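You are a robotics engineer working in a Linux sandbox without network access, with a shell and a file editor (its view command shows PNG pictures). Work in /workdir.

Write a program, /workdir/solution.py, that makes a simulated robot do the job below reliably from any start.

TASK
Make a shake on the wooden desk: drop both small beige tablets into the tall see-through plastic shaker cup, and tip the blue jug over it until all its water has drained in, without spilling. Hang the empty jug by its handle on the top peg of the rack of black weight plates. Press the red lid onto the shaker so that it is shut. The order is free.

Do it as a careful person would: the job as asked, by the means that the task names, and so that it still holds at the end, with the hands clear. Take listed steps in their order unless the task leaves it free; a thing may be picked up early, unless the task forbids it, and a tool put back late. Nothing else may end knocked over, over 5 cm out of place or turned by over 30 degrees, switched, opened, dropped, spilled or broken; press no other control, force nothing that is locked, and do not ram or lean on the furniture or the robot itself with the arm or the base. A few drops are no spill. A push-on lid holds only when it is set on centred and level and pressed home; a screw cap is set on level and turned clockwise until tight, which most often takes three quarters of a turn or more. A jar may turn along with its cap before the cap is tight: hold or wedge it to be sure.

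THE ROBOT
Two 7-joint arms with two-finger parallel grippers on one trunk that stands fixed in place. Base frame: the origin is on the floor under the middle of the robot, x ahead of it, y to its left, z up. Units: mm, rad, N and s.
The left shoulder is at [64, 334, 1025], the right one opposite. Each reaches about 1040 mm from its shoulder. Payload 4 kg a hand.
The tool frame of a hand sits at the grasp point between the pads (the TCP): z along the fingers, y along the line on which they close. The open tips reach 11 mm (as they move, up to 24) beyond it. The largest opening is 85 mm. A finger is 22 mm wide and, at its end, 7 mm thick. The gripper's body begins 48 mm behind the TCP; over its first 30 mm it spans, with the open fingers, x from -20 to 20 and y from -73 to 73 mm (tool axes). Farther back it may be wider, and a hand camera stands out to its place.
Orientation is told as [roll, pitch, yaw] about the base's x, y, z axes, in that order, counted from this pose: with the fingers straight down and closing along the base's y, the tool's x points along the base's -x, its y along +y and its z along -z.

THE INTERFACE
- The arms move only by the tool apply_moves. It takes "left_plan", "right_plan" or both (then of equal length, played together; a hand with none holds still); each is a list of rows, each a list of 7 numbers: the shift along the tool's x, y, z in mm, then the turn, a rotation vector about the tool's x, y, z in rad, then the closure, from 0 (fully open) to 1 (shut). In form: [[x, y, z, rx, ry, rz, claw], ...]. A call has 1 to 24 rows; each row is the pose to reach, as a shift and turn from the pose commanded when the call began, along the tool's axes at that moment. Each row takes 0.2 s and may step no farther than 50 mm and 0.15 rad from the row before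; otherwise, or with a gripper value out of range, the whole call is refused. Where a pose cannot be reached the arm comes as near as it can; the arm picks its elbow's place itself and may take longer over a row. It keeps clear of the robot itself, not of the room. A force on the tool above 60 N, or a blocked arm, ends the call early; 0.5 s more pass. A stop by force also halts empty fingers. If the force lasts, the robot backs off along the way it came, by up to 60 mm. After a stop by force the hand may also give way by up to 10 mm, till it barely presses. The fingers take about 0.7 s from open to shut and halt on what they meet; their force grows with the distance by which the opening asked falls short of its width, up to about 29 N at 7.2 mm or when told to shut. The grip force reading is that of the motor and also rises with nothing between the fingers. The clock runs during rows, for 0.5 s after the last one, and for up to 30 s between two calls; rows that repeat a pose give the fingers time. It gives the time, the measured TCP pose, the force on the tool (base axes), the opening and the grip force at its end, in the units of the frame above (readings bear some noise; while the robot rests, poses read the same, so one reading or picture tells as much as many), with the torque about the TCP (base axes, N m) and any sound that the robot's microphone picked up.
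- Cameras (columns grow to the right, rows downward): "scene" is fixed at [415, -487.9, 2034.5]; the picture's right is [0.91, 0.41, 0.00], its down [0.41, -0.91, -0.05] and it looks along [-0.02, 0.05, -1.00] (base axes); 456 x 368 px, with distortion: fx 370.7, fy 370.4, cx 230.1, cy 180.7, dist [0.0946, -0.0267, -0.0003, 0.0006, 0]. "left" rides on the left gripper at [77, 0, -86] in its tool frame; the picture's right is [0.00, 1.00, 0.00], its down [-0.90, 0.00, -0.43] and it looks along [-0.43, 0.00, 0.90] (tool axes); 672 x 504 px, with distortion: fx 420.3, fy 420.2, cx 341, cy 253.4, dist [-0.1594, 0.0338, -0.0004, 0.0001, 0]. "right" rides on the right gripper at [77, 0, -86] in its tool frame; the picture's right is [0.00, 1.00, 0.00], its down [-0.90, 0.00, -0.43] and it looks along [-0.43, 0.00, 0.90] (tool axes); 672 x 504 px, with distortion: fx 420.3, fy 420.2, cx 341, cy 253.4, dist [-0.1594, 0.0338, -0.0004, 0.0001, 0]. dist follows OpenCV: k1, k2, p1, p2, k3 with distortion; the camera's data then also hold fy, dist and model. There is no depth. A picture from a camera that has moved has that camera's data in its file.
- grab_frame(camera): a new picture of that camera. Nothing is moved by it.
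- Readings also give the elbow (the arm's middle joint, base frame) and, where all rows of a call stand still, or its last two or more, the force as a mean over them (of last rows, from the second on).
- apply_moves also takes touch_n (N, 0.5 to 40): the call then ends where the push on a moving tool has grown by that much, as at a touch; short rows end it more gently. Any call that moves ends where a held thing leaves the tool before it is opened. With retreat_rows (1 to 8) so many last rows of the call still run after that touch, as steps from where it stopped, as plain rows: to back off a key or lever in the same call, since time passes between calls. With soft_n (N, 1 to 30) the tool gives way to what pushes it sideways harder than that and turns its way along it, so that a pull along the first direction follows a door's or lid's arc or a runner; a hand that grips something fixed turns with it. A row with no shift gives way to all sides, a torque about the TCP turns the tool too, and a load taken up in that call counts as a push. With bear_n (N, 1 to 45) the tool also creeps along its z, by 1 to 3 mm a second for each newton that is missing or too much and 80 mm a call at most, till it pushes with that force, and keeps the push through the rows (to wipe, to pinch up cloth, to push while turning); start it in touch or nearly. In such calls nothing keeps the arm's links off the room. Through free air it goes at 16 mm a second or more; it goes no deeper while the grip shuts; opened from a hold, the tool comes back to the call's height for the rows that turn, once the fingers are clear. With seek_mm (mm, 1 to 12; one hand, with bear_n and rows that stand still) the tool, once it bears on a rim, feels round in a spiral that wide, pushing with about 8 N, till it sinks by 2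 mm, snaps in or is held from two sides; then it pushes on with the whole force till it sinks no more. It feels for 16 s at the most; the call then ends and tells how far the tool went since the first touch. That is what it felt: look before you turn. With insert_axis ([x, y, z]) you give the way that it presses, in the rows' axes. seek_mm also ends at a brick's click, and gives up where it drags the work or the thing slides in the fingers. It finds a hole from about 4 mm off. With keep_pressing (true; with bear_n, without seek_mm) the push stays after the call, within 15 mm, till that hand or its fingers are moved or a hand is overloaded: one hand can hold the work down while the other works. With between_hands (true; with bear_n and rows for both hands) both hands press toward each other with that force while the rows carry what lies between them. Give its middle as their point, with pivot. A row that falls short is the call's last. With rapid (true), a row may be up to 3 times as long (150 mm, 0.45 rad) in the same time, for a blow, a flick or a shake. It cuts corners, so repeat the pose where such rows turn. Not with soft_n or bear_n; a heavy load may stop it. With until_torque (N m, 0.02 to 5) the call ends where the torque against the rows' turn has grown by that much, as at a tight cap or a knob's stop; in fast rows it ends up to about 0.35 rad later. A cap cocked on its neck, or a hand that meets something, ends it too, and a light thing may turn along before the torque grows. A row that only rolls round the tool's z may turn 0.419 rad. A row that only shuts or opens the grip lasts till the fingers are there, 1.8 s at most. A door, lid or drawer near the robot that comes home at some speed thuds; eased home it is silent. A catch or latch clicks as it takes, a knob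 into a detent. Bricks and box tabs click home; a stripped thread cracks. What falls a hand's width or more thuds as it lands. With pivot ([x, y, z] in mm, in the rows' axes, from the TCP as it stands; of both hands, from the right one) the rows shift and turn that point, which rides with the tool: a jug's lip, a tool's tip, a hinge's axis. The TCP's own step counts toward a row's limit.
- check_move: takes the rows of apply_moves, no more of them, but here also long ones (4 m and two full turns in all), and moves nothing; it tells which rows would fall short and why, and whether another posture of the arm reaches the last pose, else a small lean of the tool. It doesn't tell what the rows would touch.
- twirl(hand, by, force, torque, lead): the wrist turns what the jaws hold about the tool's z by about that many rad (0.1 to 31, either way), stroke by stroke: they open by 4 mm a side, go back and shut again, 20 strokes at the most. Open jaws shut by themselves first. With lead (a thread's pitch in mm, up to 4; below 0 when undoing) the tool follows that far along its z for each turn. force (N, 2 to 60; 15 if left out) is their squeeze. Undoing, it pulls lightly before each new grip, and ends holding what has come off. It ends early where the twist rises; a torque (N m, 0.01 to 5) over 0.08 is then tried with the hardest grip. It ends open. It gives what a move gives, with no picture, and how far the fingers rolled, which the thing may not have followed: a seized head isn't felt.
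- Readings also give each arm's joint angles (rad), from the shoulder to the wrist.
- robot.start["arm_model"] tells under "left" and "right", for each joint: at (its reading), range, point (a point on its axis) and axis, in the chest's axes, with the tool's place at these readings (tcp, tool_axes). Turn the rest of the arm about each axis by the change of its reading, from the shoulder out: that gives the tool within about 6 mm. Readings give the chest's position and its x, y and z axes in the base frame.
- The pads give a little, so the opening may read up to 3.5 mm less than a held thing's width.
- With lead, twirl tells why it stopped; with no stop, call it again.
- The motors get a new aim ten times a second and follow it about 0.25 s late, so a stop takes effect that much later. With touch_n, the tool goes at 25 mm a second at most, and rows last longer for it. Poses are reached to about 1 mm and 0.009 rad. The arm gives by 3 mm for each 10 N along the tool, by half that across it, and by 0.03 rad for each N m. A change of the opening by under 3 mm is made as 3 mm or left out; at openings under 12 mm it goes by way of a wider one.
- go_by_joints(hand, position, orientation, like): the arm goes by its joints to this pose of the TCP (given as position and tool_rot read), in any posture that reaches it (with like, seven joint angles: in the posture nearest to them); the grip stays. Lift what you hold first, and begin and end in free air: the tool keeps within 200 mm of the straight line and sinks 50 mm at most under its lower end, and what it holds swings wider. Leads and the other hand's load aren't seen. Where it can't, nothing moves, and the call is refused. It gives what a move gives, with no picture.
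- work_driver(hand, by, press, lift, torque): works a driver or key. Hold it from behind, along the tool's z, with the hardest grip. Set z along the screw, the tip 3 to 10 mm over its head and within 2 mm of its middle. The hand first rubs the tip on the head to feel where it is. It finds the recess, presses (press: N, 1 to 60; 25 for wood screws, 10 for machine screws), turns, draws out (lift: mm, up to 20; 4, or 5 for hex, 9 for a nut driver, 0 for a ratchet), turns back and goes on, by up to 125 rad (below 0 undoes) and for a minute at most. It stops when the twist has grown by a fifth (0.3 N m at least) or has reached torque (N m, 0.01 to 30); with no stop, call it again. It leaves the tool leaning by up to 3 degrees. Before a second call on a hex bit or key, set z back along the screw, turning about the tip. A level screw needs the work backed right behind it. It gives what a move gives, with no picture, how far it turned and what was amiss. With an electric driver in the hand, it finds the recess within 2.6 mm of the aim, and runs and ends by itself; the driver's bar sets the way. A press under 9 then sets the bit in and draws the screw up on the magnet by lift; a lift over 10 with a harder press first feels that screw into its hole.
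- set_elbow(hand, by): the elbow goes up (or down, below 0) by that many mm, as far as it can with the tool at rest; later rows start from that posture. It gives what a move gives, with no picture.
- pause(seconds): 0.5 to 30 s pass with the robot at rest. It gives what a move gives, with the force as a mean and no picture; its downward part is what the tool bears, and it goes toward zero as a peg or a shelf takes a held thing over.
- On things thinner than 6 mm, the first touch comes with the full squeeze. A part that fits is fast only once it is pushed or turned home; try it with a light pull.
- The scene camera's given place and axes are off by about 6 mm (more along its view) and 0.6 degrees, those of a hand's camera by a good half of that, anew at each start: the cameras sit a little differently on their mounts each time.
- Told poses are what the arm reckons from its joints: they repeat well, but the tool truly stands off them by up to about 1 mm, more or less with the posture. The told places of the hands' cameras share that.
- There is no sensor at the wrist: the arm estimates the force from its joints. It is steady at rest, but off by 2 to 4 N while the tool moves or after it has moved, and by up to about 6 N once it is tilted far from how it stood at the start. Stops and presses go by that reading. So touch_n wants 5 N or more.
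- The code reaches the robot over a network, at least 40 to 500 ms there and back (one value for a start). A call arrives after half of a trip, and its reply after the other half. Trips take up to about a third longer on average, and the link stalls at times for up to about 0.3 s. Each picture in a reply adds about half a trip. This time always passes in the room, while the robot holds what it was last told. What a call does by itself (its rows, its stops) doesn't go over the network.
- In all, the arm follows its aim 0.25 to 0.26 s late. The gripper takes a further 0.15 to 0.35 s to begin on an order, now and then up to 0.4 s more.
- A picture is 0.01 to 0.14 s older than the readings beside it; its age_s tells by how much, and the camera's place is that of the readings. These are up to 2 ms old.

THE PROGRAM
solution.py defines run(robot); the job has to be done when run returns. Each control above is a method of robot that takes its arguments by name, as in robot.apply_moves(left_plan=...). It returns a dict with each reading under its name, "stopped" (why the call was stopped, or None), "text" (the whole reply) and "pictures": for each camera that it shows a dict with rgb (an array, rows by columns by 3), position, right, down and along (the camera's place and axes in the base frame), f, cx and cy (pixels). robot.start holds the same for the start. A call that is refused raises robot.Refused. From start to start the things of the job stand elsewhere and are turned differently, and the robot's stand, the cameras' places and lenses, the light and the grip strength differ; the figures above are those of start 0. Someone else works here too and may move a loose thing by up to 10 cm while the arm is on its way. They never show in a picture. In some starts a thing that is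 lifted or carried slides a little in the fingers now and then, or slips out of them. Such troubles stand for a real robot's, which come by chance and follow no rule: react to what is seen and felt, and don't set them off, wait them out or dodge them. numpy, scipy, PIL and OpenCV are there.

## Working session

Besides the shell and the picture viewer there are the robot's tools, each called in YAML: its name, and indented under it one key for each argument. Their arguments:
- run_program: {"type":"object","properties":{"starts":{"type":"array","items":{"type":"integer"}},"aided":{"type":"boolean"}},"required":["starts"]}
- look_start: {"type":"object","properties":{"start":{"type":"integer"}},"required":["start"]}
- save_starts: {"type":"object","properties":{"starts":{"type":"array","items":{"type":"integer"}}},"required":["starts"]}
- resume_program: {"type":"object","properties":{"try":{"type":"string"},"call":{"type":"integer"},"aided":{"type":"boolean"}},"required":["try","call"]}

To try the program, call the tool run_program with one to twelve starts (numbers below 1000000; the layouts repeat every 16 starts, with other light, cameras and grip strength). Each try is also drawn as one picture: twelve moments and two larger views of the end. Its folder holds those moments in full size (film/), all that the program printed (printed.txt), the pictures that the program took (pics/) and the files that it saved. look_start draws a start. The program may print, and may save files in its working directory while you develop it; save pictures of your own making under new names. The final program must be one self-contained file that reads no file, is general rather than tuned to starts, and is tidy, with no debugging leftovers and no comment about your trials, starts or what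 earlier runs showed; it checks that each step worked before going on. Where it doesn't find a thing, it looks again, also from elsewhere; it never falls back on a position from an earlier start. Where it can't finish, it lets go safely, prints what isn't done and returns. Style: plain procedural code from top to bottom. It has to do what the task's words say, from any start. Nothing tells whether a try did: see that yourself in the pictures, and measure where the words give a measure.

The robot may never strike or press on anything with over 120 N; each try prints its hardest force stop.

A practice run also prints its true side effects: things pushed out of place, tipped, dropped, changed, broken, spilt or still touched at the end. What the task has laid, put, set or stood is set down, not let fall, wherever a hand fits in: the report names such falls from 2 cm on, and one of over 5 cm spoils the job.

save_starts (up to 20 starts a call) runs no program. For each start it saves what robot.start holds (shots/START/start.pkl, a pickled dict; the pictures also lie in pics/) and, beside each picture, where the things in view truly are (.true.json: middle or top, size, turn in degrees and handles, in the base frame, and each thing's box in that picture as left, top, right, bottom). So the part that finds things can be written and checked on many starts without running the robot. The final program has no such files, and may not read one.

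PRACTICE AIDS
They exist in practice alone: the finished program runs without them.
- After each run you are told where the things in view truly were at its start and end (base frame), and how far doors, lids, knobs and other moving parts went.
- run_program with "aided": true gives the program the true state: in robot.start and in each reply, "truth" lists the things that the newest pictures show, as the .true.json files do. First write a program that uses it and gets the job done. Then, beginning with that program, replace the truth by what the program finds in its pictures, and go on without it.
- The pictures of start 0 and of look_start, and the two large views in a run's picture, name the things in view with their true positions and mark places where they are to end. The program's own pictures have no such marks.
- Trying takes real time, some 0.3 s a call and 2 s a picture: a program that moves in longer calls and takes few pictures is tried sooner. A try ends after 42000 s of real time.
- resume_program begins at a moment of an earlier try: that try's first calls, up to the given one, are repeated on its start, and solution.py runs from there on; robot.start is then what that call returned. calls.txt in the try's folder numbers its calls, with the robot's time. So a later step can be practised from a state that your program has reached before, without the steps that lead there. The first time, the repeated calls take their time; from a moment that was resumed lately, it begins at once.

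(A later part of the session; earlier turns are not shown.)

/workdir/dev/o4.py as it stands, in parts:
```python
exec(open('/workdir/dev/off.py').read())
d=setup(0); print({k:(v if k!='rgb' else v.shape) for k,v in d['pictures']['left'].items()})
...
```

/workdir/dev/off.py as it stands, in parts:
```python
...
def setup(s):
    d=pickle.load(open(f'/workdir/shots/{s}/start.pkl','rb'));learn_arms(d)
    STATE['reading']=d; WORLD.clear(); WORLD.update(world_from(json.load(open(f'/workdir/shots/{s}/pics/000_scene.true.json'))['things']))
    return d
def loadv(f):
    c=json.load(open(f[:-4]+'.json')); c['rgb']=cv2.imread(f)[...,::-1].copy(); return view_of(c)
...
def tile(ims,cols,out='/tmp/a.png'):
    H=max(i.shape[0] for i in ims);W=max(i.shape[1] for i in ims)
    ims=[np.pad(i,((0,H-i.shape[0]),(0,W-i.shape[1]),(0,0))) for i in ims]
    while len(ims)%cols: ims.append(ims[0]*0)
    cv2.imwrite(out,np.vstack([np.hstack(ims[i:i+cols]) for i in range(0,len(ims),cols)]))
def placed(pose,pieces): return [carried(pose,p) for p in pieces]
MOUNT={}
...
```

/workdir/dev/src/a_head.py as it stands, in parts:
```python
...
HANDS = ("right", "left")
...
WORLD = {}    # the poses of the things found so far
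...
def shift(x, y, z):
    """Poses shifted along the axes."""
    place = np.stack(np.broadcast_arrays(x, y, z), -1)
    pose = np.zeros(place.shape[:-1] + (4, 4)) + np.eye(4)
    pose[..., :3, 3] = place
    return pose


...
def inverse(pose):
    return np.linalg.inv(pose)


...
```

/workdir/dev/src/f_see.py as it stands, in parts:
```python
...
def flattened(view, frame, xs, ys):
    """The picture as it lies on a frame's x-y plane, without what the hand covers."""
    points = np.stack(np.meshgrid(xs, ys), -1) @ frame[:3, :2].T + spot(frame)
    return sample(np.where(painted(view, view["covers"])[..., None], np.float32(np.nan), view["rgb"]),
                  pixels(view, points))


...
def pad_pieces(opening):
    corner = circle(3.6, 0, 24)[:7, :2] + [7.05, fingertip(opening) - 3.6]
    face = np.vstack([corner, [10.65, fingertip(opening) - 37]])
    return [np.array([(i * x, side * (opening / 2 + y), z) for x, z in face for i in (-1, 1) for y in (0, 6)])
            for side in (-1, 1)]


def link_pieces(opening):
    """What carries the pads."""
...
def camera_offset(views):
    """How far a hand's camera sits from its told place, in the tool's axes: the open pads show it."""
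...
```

View /tmp/a.png

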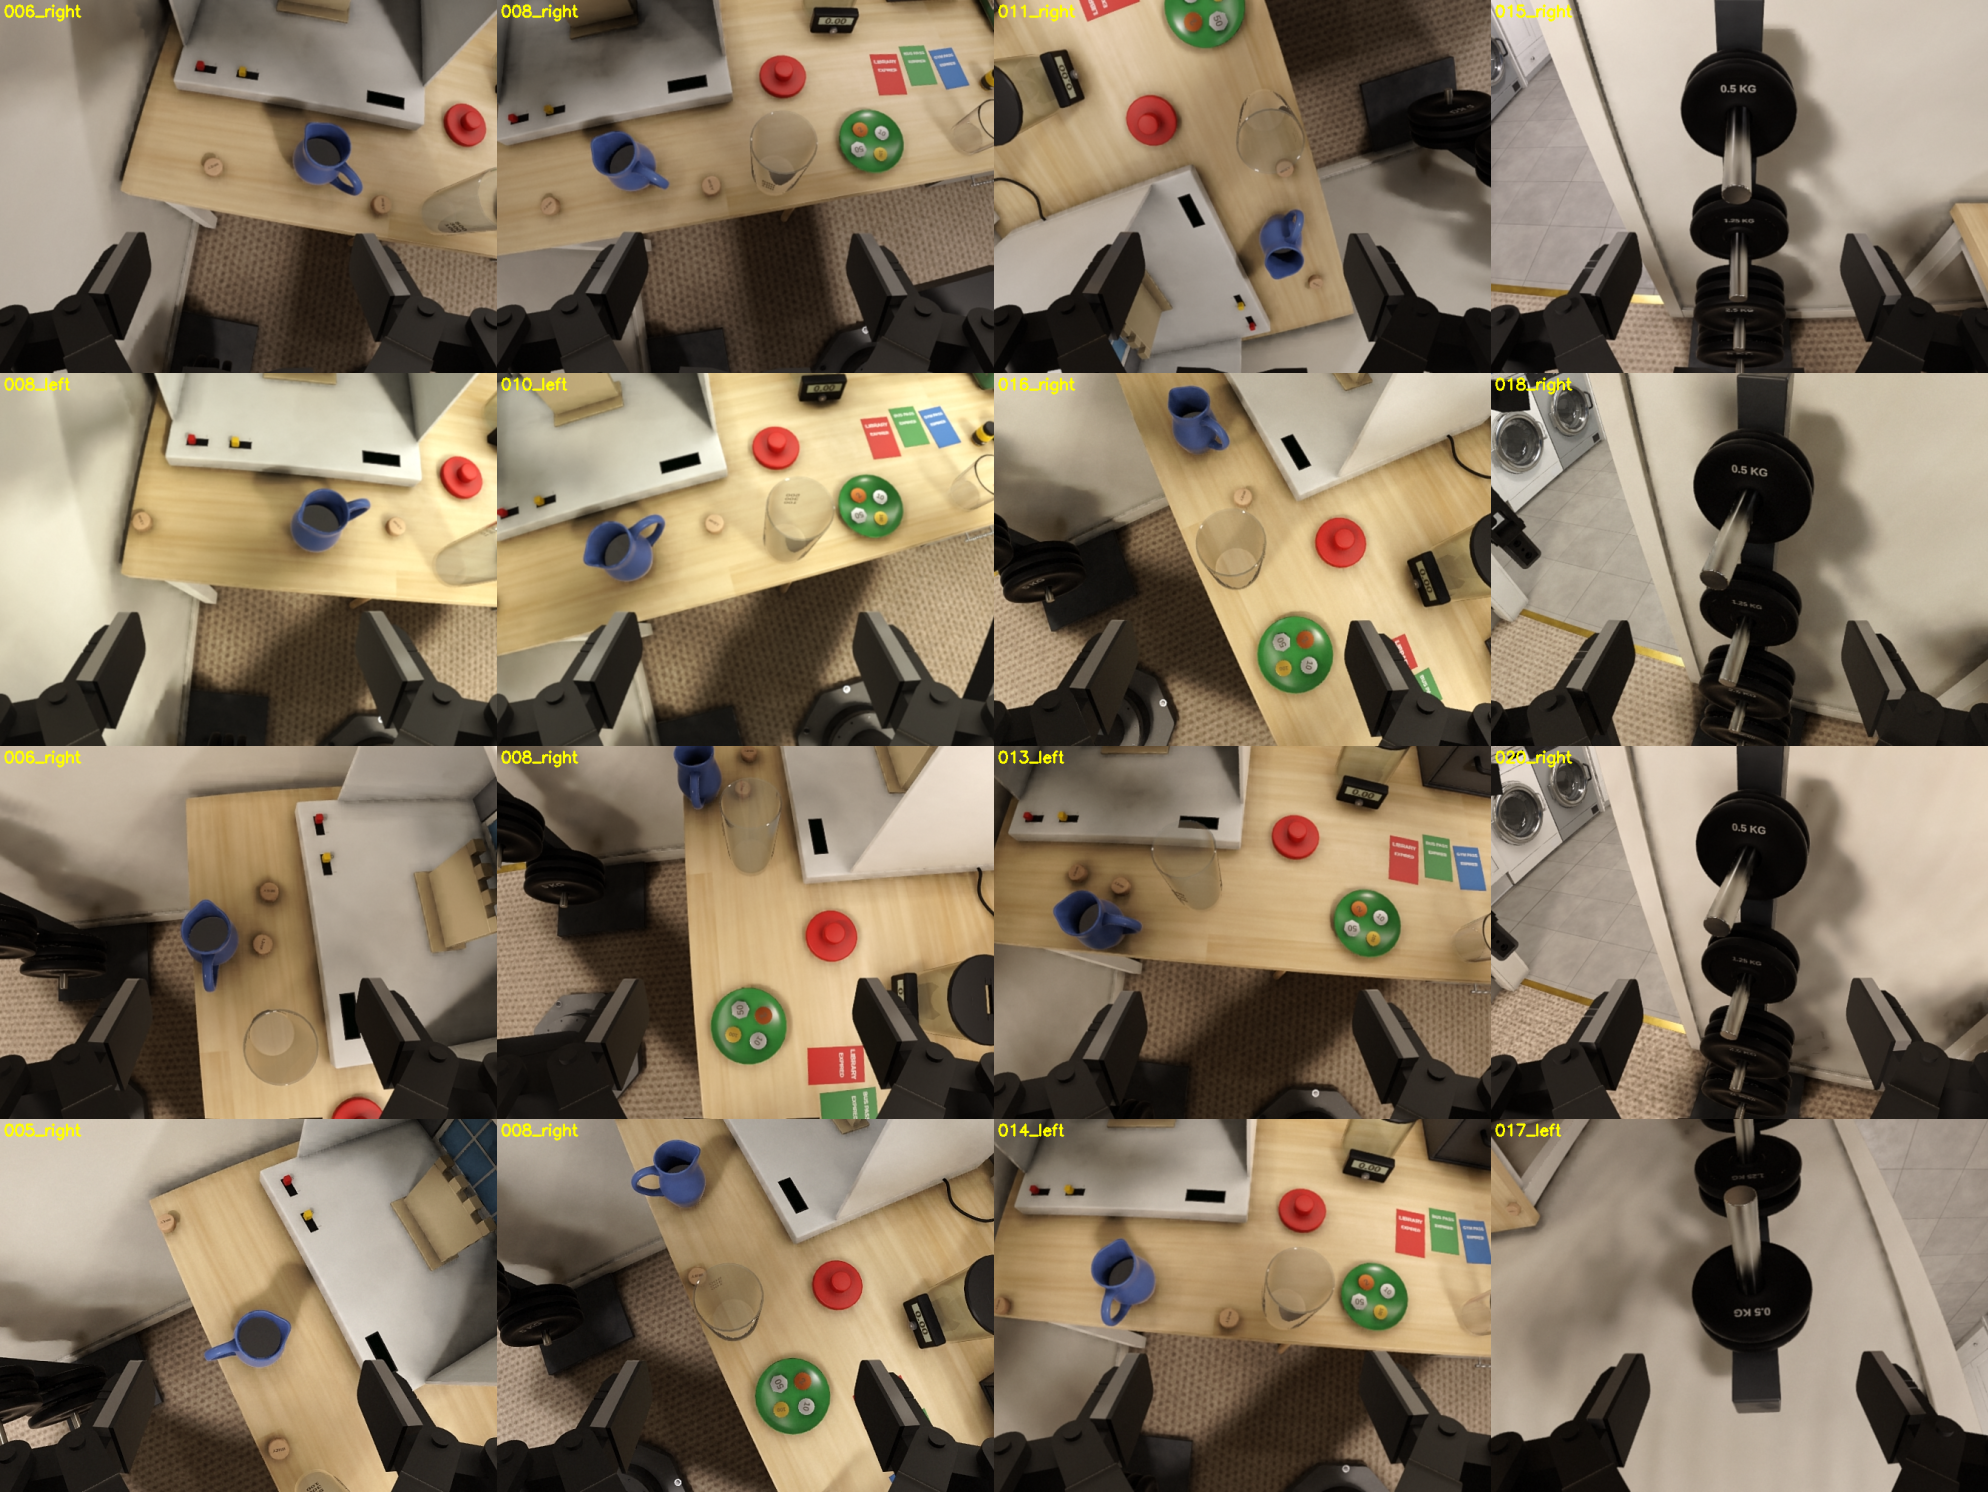

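```bash
cd /workdir; cat >> dev/off.py <<'EOF'
def allviews(run,things=None):
    """all pictures of a run, calibrated, in order; WORLD from truth"""
    s=int(run.split('start')[1]); d=setup(s%16); V={}
    for h in HANDS:
        fs=sorted(glob.glob(f'/workdir/runs/{run}/pics/*_{h}.png')); vs=[]
        for f in fs:
            v=loadv(f); v['told']=v['pose']; v['tool']=v['pose']@inverse(MOUNT[h]); v['hand']=h; V[int(f.split('/')[-1].split('_')[0]),h]=v; vs.append(v)
        off,share=camera_offset(vs[:4])
        for v in vs:
            v['pose']=shift(*(v['tool'][:3,:3]@off))@v['told']; v['covers']=placed(v['tool'],pad_pieces(85)+link_pieces(85))
    for f in sorted(glob.glob(f'/workdir/runs/{run}/pics/*_scene.png')): V[int(f.split('/')[-1].split('_')[0]),'scene']=loadv(f)
    return dict(sorted(V.items()))
SURVEY=[f'007_start{s}' for s in (16,18,20,21,22,25,27,28)]
EOF
cat > /tmp/y.py <<'EOF'
exec(open('/workdir/dev/off.py').read())
xs,ys=np.arange(-760,20,1.),np.arange(-280,20,1.)
ims=[]
for run in SURVEY[:6]:
    V=allviews(run); vs=[v for (k,h),v in V.items() if k>0][:3]
    v=vs[0]; rgb=cv2.GaussianBlur(flattened(v,WORLD['desk']@shift(0,0,14),xs,ys),(0,0),1)
    p=(rgb[...,0]-rgb[...,1])/(rgb[...,0]+rgb[...,1]); q=(rgb[...,1]-rgb[...,2])/(rgb[...,2]+rgb[...,1])
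    g=lambda a:np.repeat(np.clip(np.nan_to_num(a),0,255).astype(np.uint8)[...,None],3,2)
    ims.append(g((p-0.03)*1700))
    v=vs[1]; rgb=cv2.GaussianBlur(flattened(v,WORLD['desk']@shift(0,0,150),xs,ys),(0,0),.7)
    q=(rgb[...,0]-rgb[...,2])/(rgb[...,2]+rgb[...,0])
    ims.append(g(q*700))
tile(ims,2)
EOF
python3 /tmp/y.py
```

```text
(no output)
```

View /tmp/a.png

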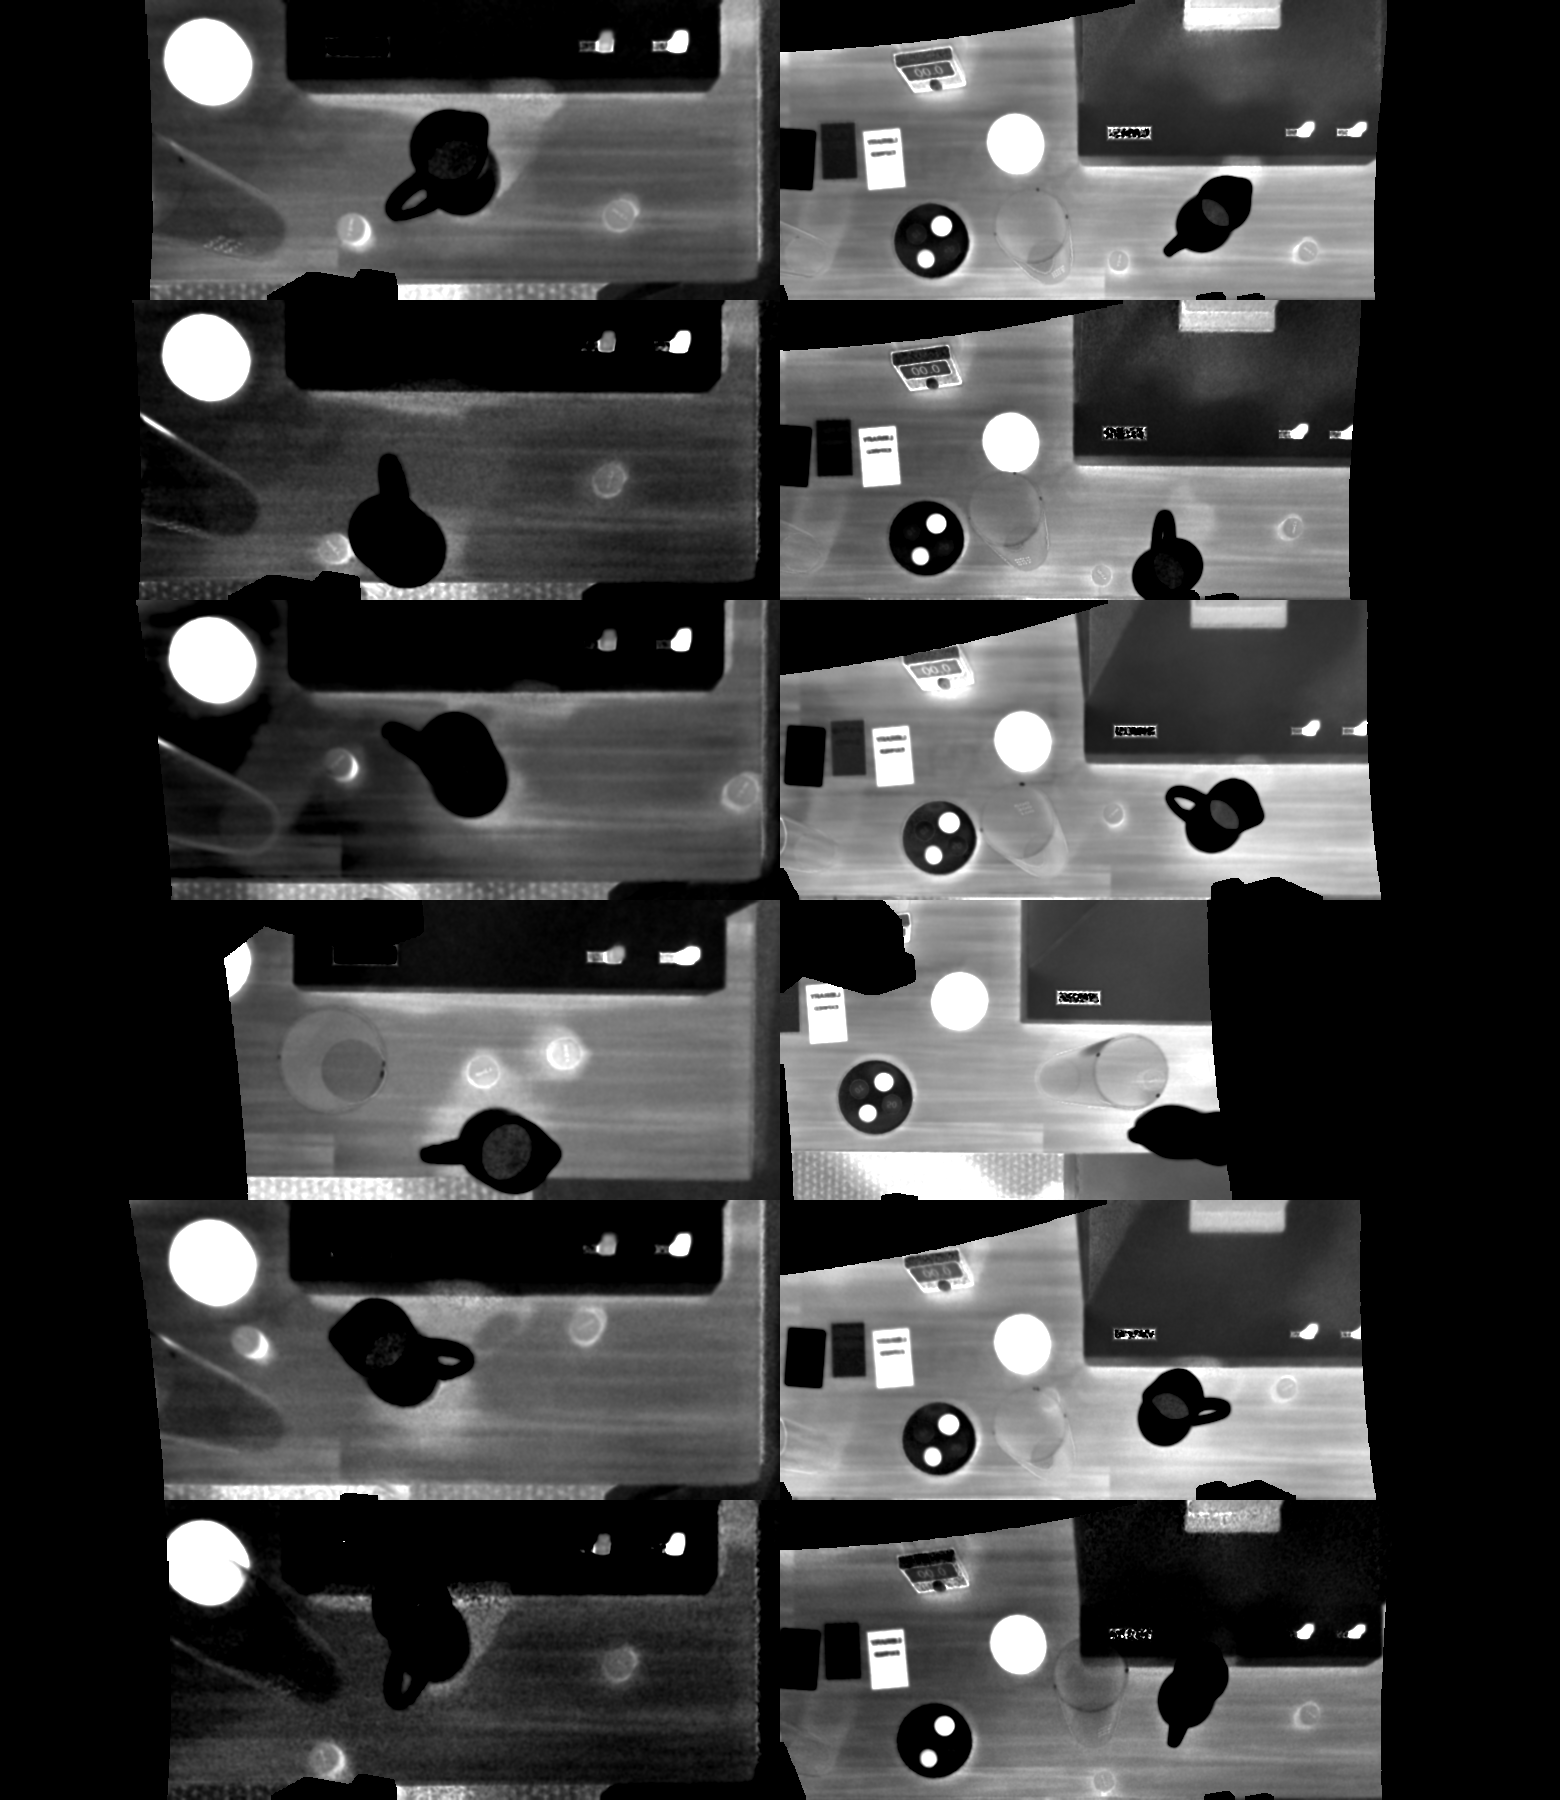

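```bash
cd /workdir; ls dev dev/src runs; wc -l dev/src/*; cat dev/src/a_head.py dev/src/b_kin.py dev/src/c_space.py
```

```text
dev:
base.py
e1.py
e2.py
e3.py
k0.py
k1.py
kin.py
m1.py
m2.py
m3.py
o1.py
o2.py
o3.py
o4.py
off.py
sheet.py
src
t1.py
t2.py
util.py
vis.py

dev/src:
a_head.py
b_kin.py
c_space.py
d_plan.py
e_move.py
f_see.py
g_look.py
h_ways.py

runs:
002_start1
003_start8
004_start12
005_start12
006_start3
007_start16
007_start18
007_start20
007_start21
007_start22
007_start25
007_start27
007_start28
  126 dev/src/a_head.py
   83 dev/src/b_kin.py
  162 dev/src/c_space.py
   89 dev/src/d_plan.py
  135 dev/src/e_move.py
  291 dev/src/f_see.py
   40 dev/src/g_look.py
   68 dev/src/h_ways.py
  994 total
"""Make a shake: pour the jug into the shaker, hang the jug up, drop both tablets in, press the lid on.

Lengths are in mm and poses are 4 x 4 matrices in the base frame. The program finds the desk, the rack
and the loose things in its pictures, and chooses hand, grip and posture for each step by testing many
candidates against the arms' reach and a model of the furniture.
"""
import itertools

import cv2
import numpy as np
from scipy.optimize import least_squares
from scipy.sparse.csgraph import dijkstra
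from scipy.spatial.transform import Rotation

HANDS = ("right", "left")
DEG = np.pi / 180

# Shapes. Each thing's frame stands in the middle of its foot; the jug's x points to its handle.
CUP_RADIUS, CUP_HEIGHT = 37.0, 150.0
TABLET_RADIUS, TABLET_HEIGHT = 15.0, 16.0
LID_RADIUS, LID_HEIGHT, KNOB_RADIUS, KNOB_TOP = 39.0, 14.0, 15.5, 32.0
JUG_LIP = np.array([-38.0, 0.0, 100.0])
JUG_NECK = 82.0
JUG_HOLE = np.array([49.5, 0.0, 65.0])
PEG_RADIUS, PEG_FREE, PLATE_RADIUS = 12.5, 110.0, 65.0
DESK_HEIGHT, DESK_THICKNESS, PEG_HEIGHT = 780.0, 30.0, 1119.5
CAMERA_PLACE = np.array([77.0, 0.0, -86.0])

ARM = {}      # each arm's dimensions and joint ranges
STATE = {}    # the newest readings, the commanded poses and what the hands hold
WORLD = {}    # the poses of the things found so far


class Trouble(Exception):
    """A step did not work."""


# ---------------------------------------------------------------- geometry

def unit(v):
    v = np.asarray(v, float)
    return v / np.linalg.norm(v, axis=-1, keepdims=True)


def wrap(angle):
    return (angle + np.pi) % (2 * np.pi) - np.pi


def grid(*axes):
    """All combinations of the given values, as one flat array for each."""
    return [g.ravel() for g in np.meshgrid(*axes, indexing="ij")]


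def turn(axis, angle):
    """Poses turned about x, y or z."""
    k = "xyz".index(axis)
    i, j = (k + 1) % 3, (k + 2) % 3
    pose = np.zeros(np.shape(angle) + (4, 4))
    pose[..., k, k] = pose[..., 3, 3] = 1
    pose[..., i, i] = pose[..., j, j] = np.cos(angle)
    pose[..., j, i] = np.sin(angle)
    pose[..., i, j] = -pose[..., j, i]
    return pose


def shift(x, y, z):
    """Poses shifted along the axes."""
    place = np.stack(np.broadcast_arrays(x, y, z), -1)
    pose = np.zeros(place.shape[:-1] + (4, 4)) + np.eye(4)
    pose[..., :3, 3] = place
    return pose


def pose_of(place, rotvec=(0, 0, 0)):
    pose = shift(*place)
    pose[:3, :3] = Rotation.from_rotvec(rotvec).as_matrix()
    return pose


def rotvec_of(pose):
    flat = Rotation.from_matrix(pose[..., :3, :3].reshape(-1, 3, 3)).as_rotvec()
    return flat.reshape(pose.shape[:-2] + (3,))


def inverse(pose):
    return np.linalg.inv(pose)


def carried(pose, points):
    """Points of a pose's own frame, in the outer frame."""
    return np.asarray(points, float) @ np.swapaxes(pose[..., :3, :3], -1, -2) + pose[..., None, :3, 3]


def spot(pose):
    return pose[..., :3, 3]


def heading(pose):
    return np.arctan2(pose[..., 1, 0], pose[..., 0, 0])


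def raised(pose, height):
    return shift(0, 0, height) @ pose


def between(first, last, step, swing):
    """Evenly spaced poses after the first up to the last, along a new leading axis."""
    change = inverse(first) @ last
    move, twist = spot(change), rotvec_of(change)
    count = max(1, int(np.ceil(max(np.linalg.norm(move, axis=-1).max() / step,
                                   np.linalg.norm(twist, axis=-1).max() / swing))))
    share = (np.arange(1, count + 1) / count).reshape((-1,) + (1,) * move.ndim)
    parts = shift(*np.moveaxis(share * move, -1, 0))
    parts[..., :3, :3] = Rotation.from_rotvec((share * twist).reshape(-1, 3)).as_matrix().reshape(
        parts.shape[:-2] + (3, 3))
    return first @ parts


DOWN = np.diag([-1.0, 1.0, -1.0, 1.0])


def leaning(side, lean):
    """Tool poses that point down while the wrist leans toward a side, with the camera on top."""
    return turn("z", side) @ turn("y", lean) @ DOWN


# ---------------------------------------------------------------- the arms' kinematics

def learn_arms(start):
    """Unbend each arm's model to read off its link lengths."""
    for hand in HANDS:
        model = start["arm_model"][hand]
        pose, points, signs = np.eye(4), [], []
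        for angle, point, axis in zip(model["at"], np.array(model["point"]), unit(model["axis"])):
            points.append(carried(pose, [point])[0])
            signs.append(np.sign((pose[:3, :3] @ axis).sum()))
            pose = pose @ pose_of(point, -angle * axis) @ shift(*-point)
        tool = np.eye(4)
        tool[:3, :3] = np.round(pose[:3, :3] @ np.transpose(model["tool_axes"]))
        ARM[hand] = {
            "shoulder": np.add(start["chest position"], [points[0][0], points[0][1], points[1][2]]),
            "upper": np.array([0, points[2][1] - points[0][1], points[3][2] - points[1][2]]),
            "fore": np.array([0, points[5][1] - points[2][1], points[5][2] - points[3][2]]),
            "hand": carried(pose, [model["tcp"]])[0, 2] - points[5][2],
            "tool": tool, "signs": np.array(signs), "range": np.transpose(model["range"])}


def forward(hand, joints):
    """The tool's pose, a point on each joint's axis and each axis."""
    arm = ARM[hand]
    angles = np.moveaxis(joints * arm["signs"], -1, 0)
    links = list(itertools.accumulate((turn(a, angle)[..., :3, :3] for a, angle in zip("zyzyzyz", angles)),
                                      np.matmul))
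    elbow = arm["shoulder"] + links[1] @ arm["upper"]
    wrist = elbow + links[3] @ arm["fore"]
    tool = shift(*np.moveaxis(wrist + links[6][..., 2] * arm["hand"], -1, 0))
    tool[..., :3, :3] = links[6] @ arm["tool"][:3, :3]
    points = np.stack([arm["shoulder"] + 0 * elbow] * 2 + [elbow] * 2 + [wrist] * 3, -2)
    axes = np.stack([link[..., 2 - j % 2] * arm["signs"][j] for j, link in enumerate(links)], -2)
    return tool, points, axes


def wrist_of(hand, tool):
    """The wrist's place, counted from the shoulder."""
    return spot(tool) - tool[..., :3, 2] * ARM[hand]["hand"] - ARM[hand]["shoulder"]


def joint_slack(hand, joints):
    """How far a posture is from its nearest joint limit."""
    low, high = ARM[hand]["range"]
    return np.minimum(joints - low, high - joints).min(-1)


def postures(hand, tool):
    """Many postures for each tool pose; those out of reach hold NaN."""
    arm = ARM[hand]
    (_, a, upper), (_, b, fore) = arm["upper"], arm["fore"]
    t3, bend = grid(np.linspace(-2.4, 2.4, 17), [1, -1])
    wrist = wrist_of(hand, tool)[..., None, :]
    along, across = 2 * upper * fore, 2 * a * fore * np.sin(t3)
    rest = (wrist ** 2).sum(-1) - a * a - b * b - upper ** 2 - fore ** 2 - 2 * a * b * np.cos(t3)
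    with np.errstate(invalid="ignore"):
        t4 = np.arctan2(across, along) + np.arccos(rest / np.hypot(along, across))
        vx = fore * np.sin(t4) * np.cos(t3) - b * np.sin(t3)
        vy = fore * np.sin(t4) * np.sin(t3) + b * np.cos(t3) + a
        out = np.sqrt(wrist[..., 0] ** 2 + wrist[..., 1] ** 2 - vy ** 2)
    t1 = np.arctan2(wrist[..., 1], wrist[..., 0]) - np.arctan2(vy, out)
    t2 = np.arctan2(out, wrist[..., 2]) - np.arctan2(vx, upper + fore * np.cos(t4))
    t3 = t3 + 0 * t1
    forearm = turn("z", t1) @ turn("y", t2) @ turn("z", t3) @ turn("y", t4)
    m = np.swapaxes(forearm, -1, -2)[..., :3, :3] @ (tool @ arm["tool"].T)[..., None, :3, :3]
    t5 = np.arctan2(bend * m[..., 1, 2], bend * m[..., 0, 2])
    t6 = bend * np.arccos(np.clip(m[..., 2, 2], -1, 1))
    t7 = np.arctan2(bend * m[..., 2, 1], -bend * m[..., 2, 0])
    return wrap(np.stack([t1, t2, t3, t4, t5, t6, t7], -1) * arm["signs"])


def track(hand, joints, tool):
    """The posture at a nearby pose, reached with the least motion, and how far it falls short."""
    for _ in range(3):
        now, points, axes = forward(hand, joints)
        slope = np.concatenate([np.cross(axes, spot(now)[..., None, :] - points) / 300, axes], -1)
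        error = np.concatenate([(spot(tool) - spot(now)) / 300,
                                np.cross(now[..., :3, :3], tool[..., :3, :3], axis=-2).sum(-1) / 2], -1)
        normal = np.swapaxes(slope, -1, -2) @ slope + 1e-4 * np.eye(6)
        joints = joints + (slope @ np.linalg.solve(normal, error[..., None]))[..., 0]
    return joints, 300 * np.linalg.norm(error, axis=-1)


# ---------------------------------------------------------------- free space

def block(name, frame, xs, ys, zs):
    sizes = np.array([xs, ys, zs], float)
    return name, frame @ shift(*sizes.mean(1)), (sizes[:, 1] - sizes[:, 0]) / 2, 0.0


def drum(name, frame, radius, low, high):
    return name, frame @ shift(0, 0, (low + high) / 2), np.array([0, 0, (high - low) / 2]), radius


def solids(without=()):
    """Everything that stands in the arms' way. The desk's frame lies on its front corner by the wall,
    with x toward the wall and y off the desk; the rack's lies at the top peg's tip, with x along it."""
    base = np.eye(4)
    found = [block("robot", base, (-100, 160), (-430, 430), (0, 745)),
             drum("robot", shift(-30, 0, 0), 35, 700, 2000)]
    if "desk" in WORLD:
        desk = WORLD["desk"]
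        found += [block("desk", desk, (-2000, 0), (-800, 0), (-800, 0)),
                  block("wall", desk, (15, 400), (-800, 1500), (-800, 1500)),
                  block("wall", desk, (-15, 400), (50, 700), (550, 1500)),
                  block("booth", desk, (-468, -50), (-800, -192), (0, 32)),
                  block("booth", desk, (-180, -70), (-240, -205), (0, 48)),
                  block("booth", desk, (-468, -50), (-800, -243), (0, 333)),
                  block("clutter", desk, (-2000, -468), (-800, -300), (0, 200)),
                  block("clutter", desk, (-2000, -800), (-800, -15), (0, 100)),
                  block("clutter", desk, (-2000, -960), (-800, 0), (0, 230)),
                  drum("clutter", desk @ shift(-667, -82, 0), 58, 0, 18),
                  block("shelf", desk, (-2000, 0), (-800, -450), (560, 900))]
        if "rack" not in WORLD:
            found.append(block("rack", desk, (-270, 0), (150, 1000), (-800, 490)))
        if not all(name in WORLD for name in ("cup", "jug")):
            found.append(block("unknown", desk, (-1000, 0), (-300, 10), (0, CUP_HEIGHT)))
    if "rack" in WORLD:
        rack = WORLD["rack"]
        along = rack @ turn("y", np.pi / 2)
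        found += [drum("peg", along, PEG_RADIUS, 0, PEG_FREE),
                  drum("rack", along, PLATE_RADIUS + 3, PEG_FREE, 150),
                  block("rack", rack, (148, 202), (-27, 27), (-1200, 135)),
                  block("rack", rack, (-2, 150), (-15, 15), (-1200, -205)),
                  block("rack", rack, (95, 150), (-85, 85), (-1200, -138)),
                  block("rack", rack, (50, 150), (-120, 120), (-1200, -340))]
    if "cup" in WORLD:
        found.append(drum("cup", WORLD["cup"], CUP_RADIUS + 1, 0, CUP_HEIGHT))
    if "lid" in WORLD:
        found += [drum("lid", WORLD["lid"], LID_RADIUS, 0, LID_HEIGHT),
                  drum("lid", WORLD["lid"], KNOB_RADIUS, 0, KNOB_TOP)]
    if "jug" in WORLD:
        found += [drum("jug", WORLD["jug"], 38, 0, 100), block("jug", WORLD["jug"], (0, 76), (-6, 6), (24, 92))]
    found += [drum("tablet", tablet, TABLET_RADIUS, 0, TABLET_HEIGHT) for tablet in WORLD.get("tablets", [])]
    return [solid for solid in found if solid[0] not in without]


def gap(points, radii, bodies, far=80.0):
    """The least distance from each set of balls to the solids."""
    least = np.full(points.shape[:-2], far)
    if least.size == 0:
        return least
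    cloud = points.reshape(-1, 3).T.astype(np.float32)
    middle = (cloud.max(1) + cloud.min(1)) / 2
    spread = cloud.max(1) - middle
    for _, frame, half, radius in bodies:
        back = inverse(frame).astype(np.float32)
        apart = np.abs(carried(back, [middle])[0]) - np.abs(back[:3, :3]) @ spread - half - [radius, radius, 0]
        if apart.max() > far + radii.max():
            continue
        local = np.abs(back[:3, :3] @ cloud + back[:3, 3:]) - half.astype(np.float32)[:, None]
        local = np.maximum(local, 0)
        side = np.maximum(np.sqrt(local[0] ** 2 + local[1] ** 2) - np.float32(radius), 0)
        distance = np.sqrt(side ** 2 + local[2] ** 2).reshape(points.shape[:-1])
        least = np.minimum(least, (distance - radii).min(-1))
    return least


def fingertip(opening):
    """How far the fingers' ends reach beyond the TCP."""
    return np.sqrt(57.0 ** 2 - (opening / 2 - 5.5) ** 2) - 33


def hand_balls(opening):
    """Balls (x, y, z, radius) in the tool's frame that cover the pads, and the rest of the hand."""
    y, tip = opening / 2, fingertip(opening)
    corners = list(itertools.product((-1, 1), (-1, 1)))
    pads = [(4 * i, (y + 6) * j, tip - back, 8) for i, j in corners for back in (7, 20, 33)]
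    rest = [(7 * i, out * j, z, 13) for i, j in corners
            for out, z in ((y + 18, tip - 52), (y / 2 + 39, tip - 72), (60, tip - 96))]
    rest += [(0, 18 * j, -70, 22) for j in (-1, 1)] + [(82, 7 * j, -97, 19) for j in (-1, 1)]
    rest += [(-32, 0, -100, 25)] + [(58, 30 * j, -156, 20) for j in (-1, 0, 1)]
    rest += [(0, 0, z, 44) for z in (-105, -145, -190, -235)] + [(0, 0, -275, 52), (0, 0, -310, 62)]
    return np.array(pads, float), np.array(rest, float)


def ring(radius, z, size, count=6):
    return [(radius * np.cos(a), radius * np.sin(a), z, size) for a in np.arange(count) * 2 * np.pi / count]


LOAD_BALLS = {
    "jug": np.array([(0, 0, 39, 39), (0, 0, 70, 32), (50, 0, 82, 11), (65, 0, 67, 11), (57, 0, 45, 11),
                     (-30, 0, 92, 9)] + ring(19, 10, 11) + ring(24, 92, 9)),
    "lid": np.array(ring(31, 7, 9, 12) + [(0, 0, 17, 17)]),
    "tablet": np.array(ring(8, 8, 9)),
}


def arm_balls(hand, joints):
    """Balls that cover the upper arm and the forearm."""
    points = forward(hand, joints)[1]
    share = np.linspace(0.2, 1, 5)[:, None]
    shoulder, elbow, wrist = points[..., :1, :], points[..., 2:3, :], points[..., 4:5, :]
    balls = np.concatenate([shoulder + share * (elbow - shoulder), elbow + share * (wrist - elbow)], -2)
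    return balls, np.array([58, 52, 52, 58, 70, 58, 50, 46, 50, 62], float)


def other_of(hand):
    return HANDS[1 - HANDS.index(hand)]


def robot_gap(hand, points, radii, other_joints):
    """The least distance from each set of balls to the other arm."""
    other = other_of(hand)
    balls, sizes = arm_balls(other, other_joints)
    tool = forward(other, other_joints)[0]
    balls = np.vstack([balls, carried(tool, [(0, 0, -30), (25, 0, -110), (15, 0, -190)]),
                       ARM[other]["shoulder"] - [(0, 0, 0), (0, 0, 100), (0, 0, 200)]])
    sizes = np.concatenate([sizes, [80, 85, 70, 70, 60, 60]])
    square = (points ** 2).sum(-1)[..., None] - 2 * points @ balls.T + (balls ** 2).sum(-1)
    return (np.sqrt(np.maximum(square, 0)) - sizes - radii[:, None]).min((-1, -2))


def leg(opening=85.0, load=None, without=(), touching=()):
    """What holds on a stretch of a way: the opening, the thing held, the solids that do not count
    at all, and those that the pads and the thing held may touch."""
    return {"opening": opening, "load": load, "without": without, "touching": touching}


def hand_gap(hand, tool, grip, stretch):
    """How clear the hand and its load are. The grip is the tool's pose in the load's frame."""
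    pads, rest = hand_balls(stretch["opening"])
    column = drum("robot", shift(*ARM[hand]["shoulder"]), 85, -300, 70)
    bodies = solids(stretch["without"]) + [column]
    untouched = [solid for solid in bodies if solid[0] not in stretch["touching"]]
    least = np.minimum(gap(carried(tool, rest[:, :3]), rest[:, 3], bodies),
                       gap(carried(tool, pads[:, :3]), pads[:, 3], untouched))
    if stretch["load"]:
        balls = LOAD_BALLS[stretch["load"]]
        least = np.minimum(least, gap(carried(tool @ inverse(grip), balls[:, :3]), balls[:, 3], untouched))
    return least


def arm_gap(hand, joints, stretch, other_joints):
    """How clear the arm is of the room, of its own hand and of the other arm."""
    balls, sizes = arm_balls(hand, joints)
    room = gap(balls, sizes, solids(stretch["without"]))
    reach = 90 if stretch["load"] == "jug" else 0
    fist = carried(forward(hand, joints)[0], [(0, 0, reach / 2), (0, 0, -30), (25, 0, -110), (15, 0, -190)])
    own = np.linalg.norm(fist[..., :3, None, :] - balls[..., None, :4, :], axis=-1).min((-1, -2)) - 140
    sizes = np.concatenate([sizes, [reach, 80, 85, 70]])
    other = robot_gap(hand, np.concatenate([balls, fist], -2), sizes, other_joints) - 10
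    return np.minimum(np.minimum(room, own), other)
```

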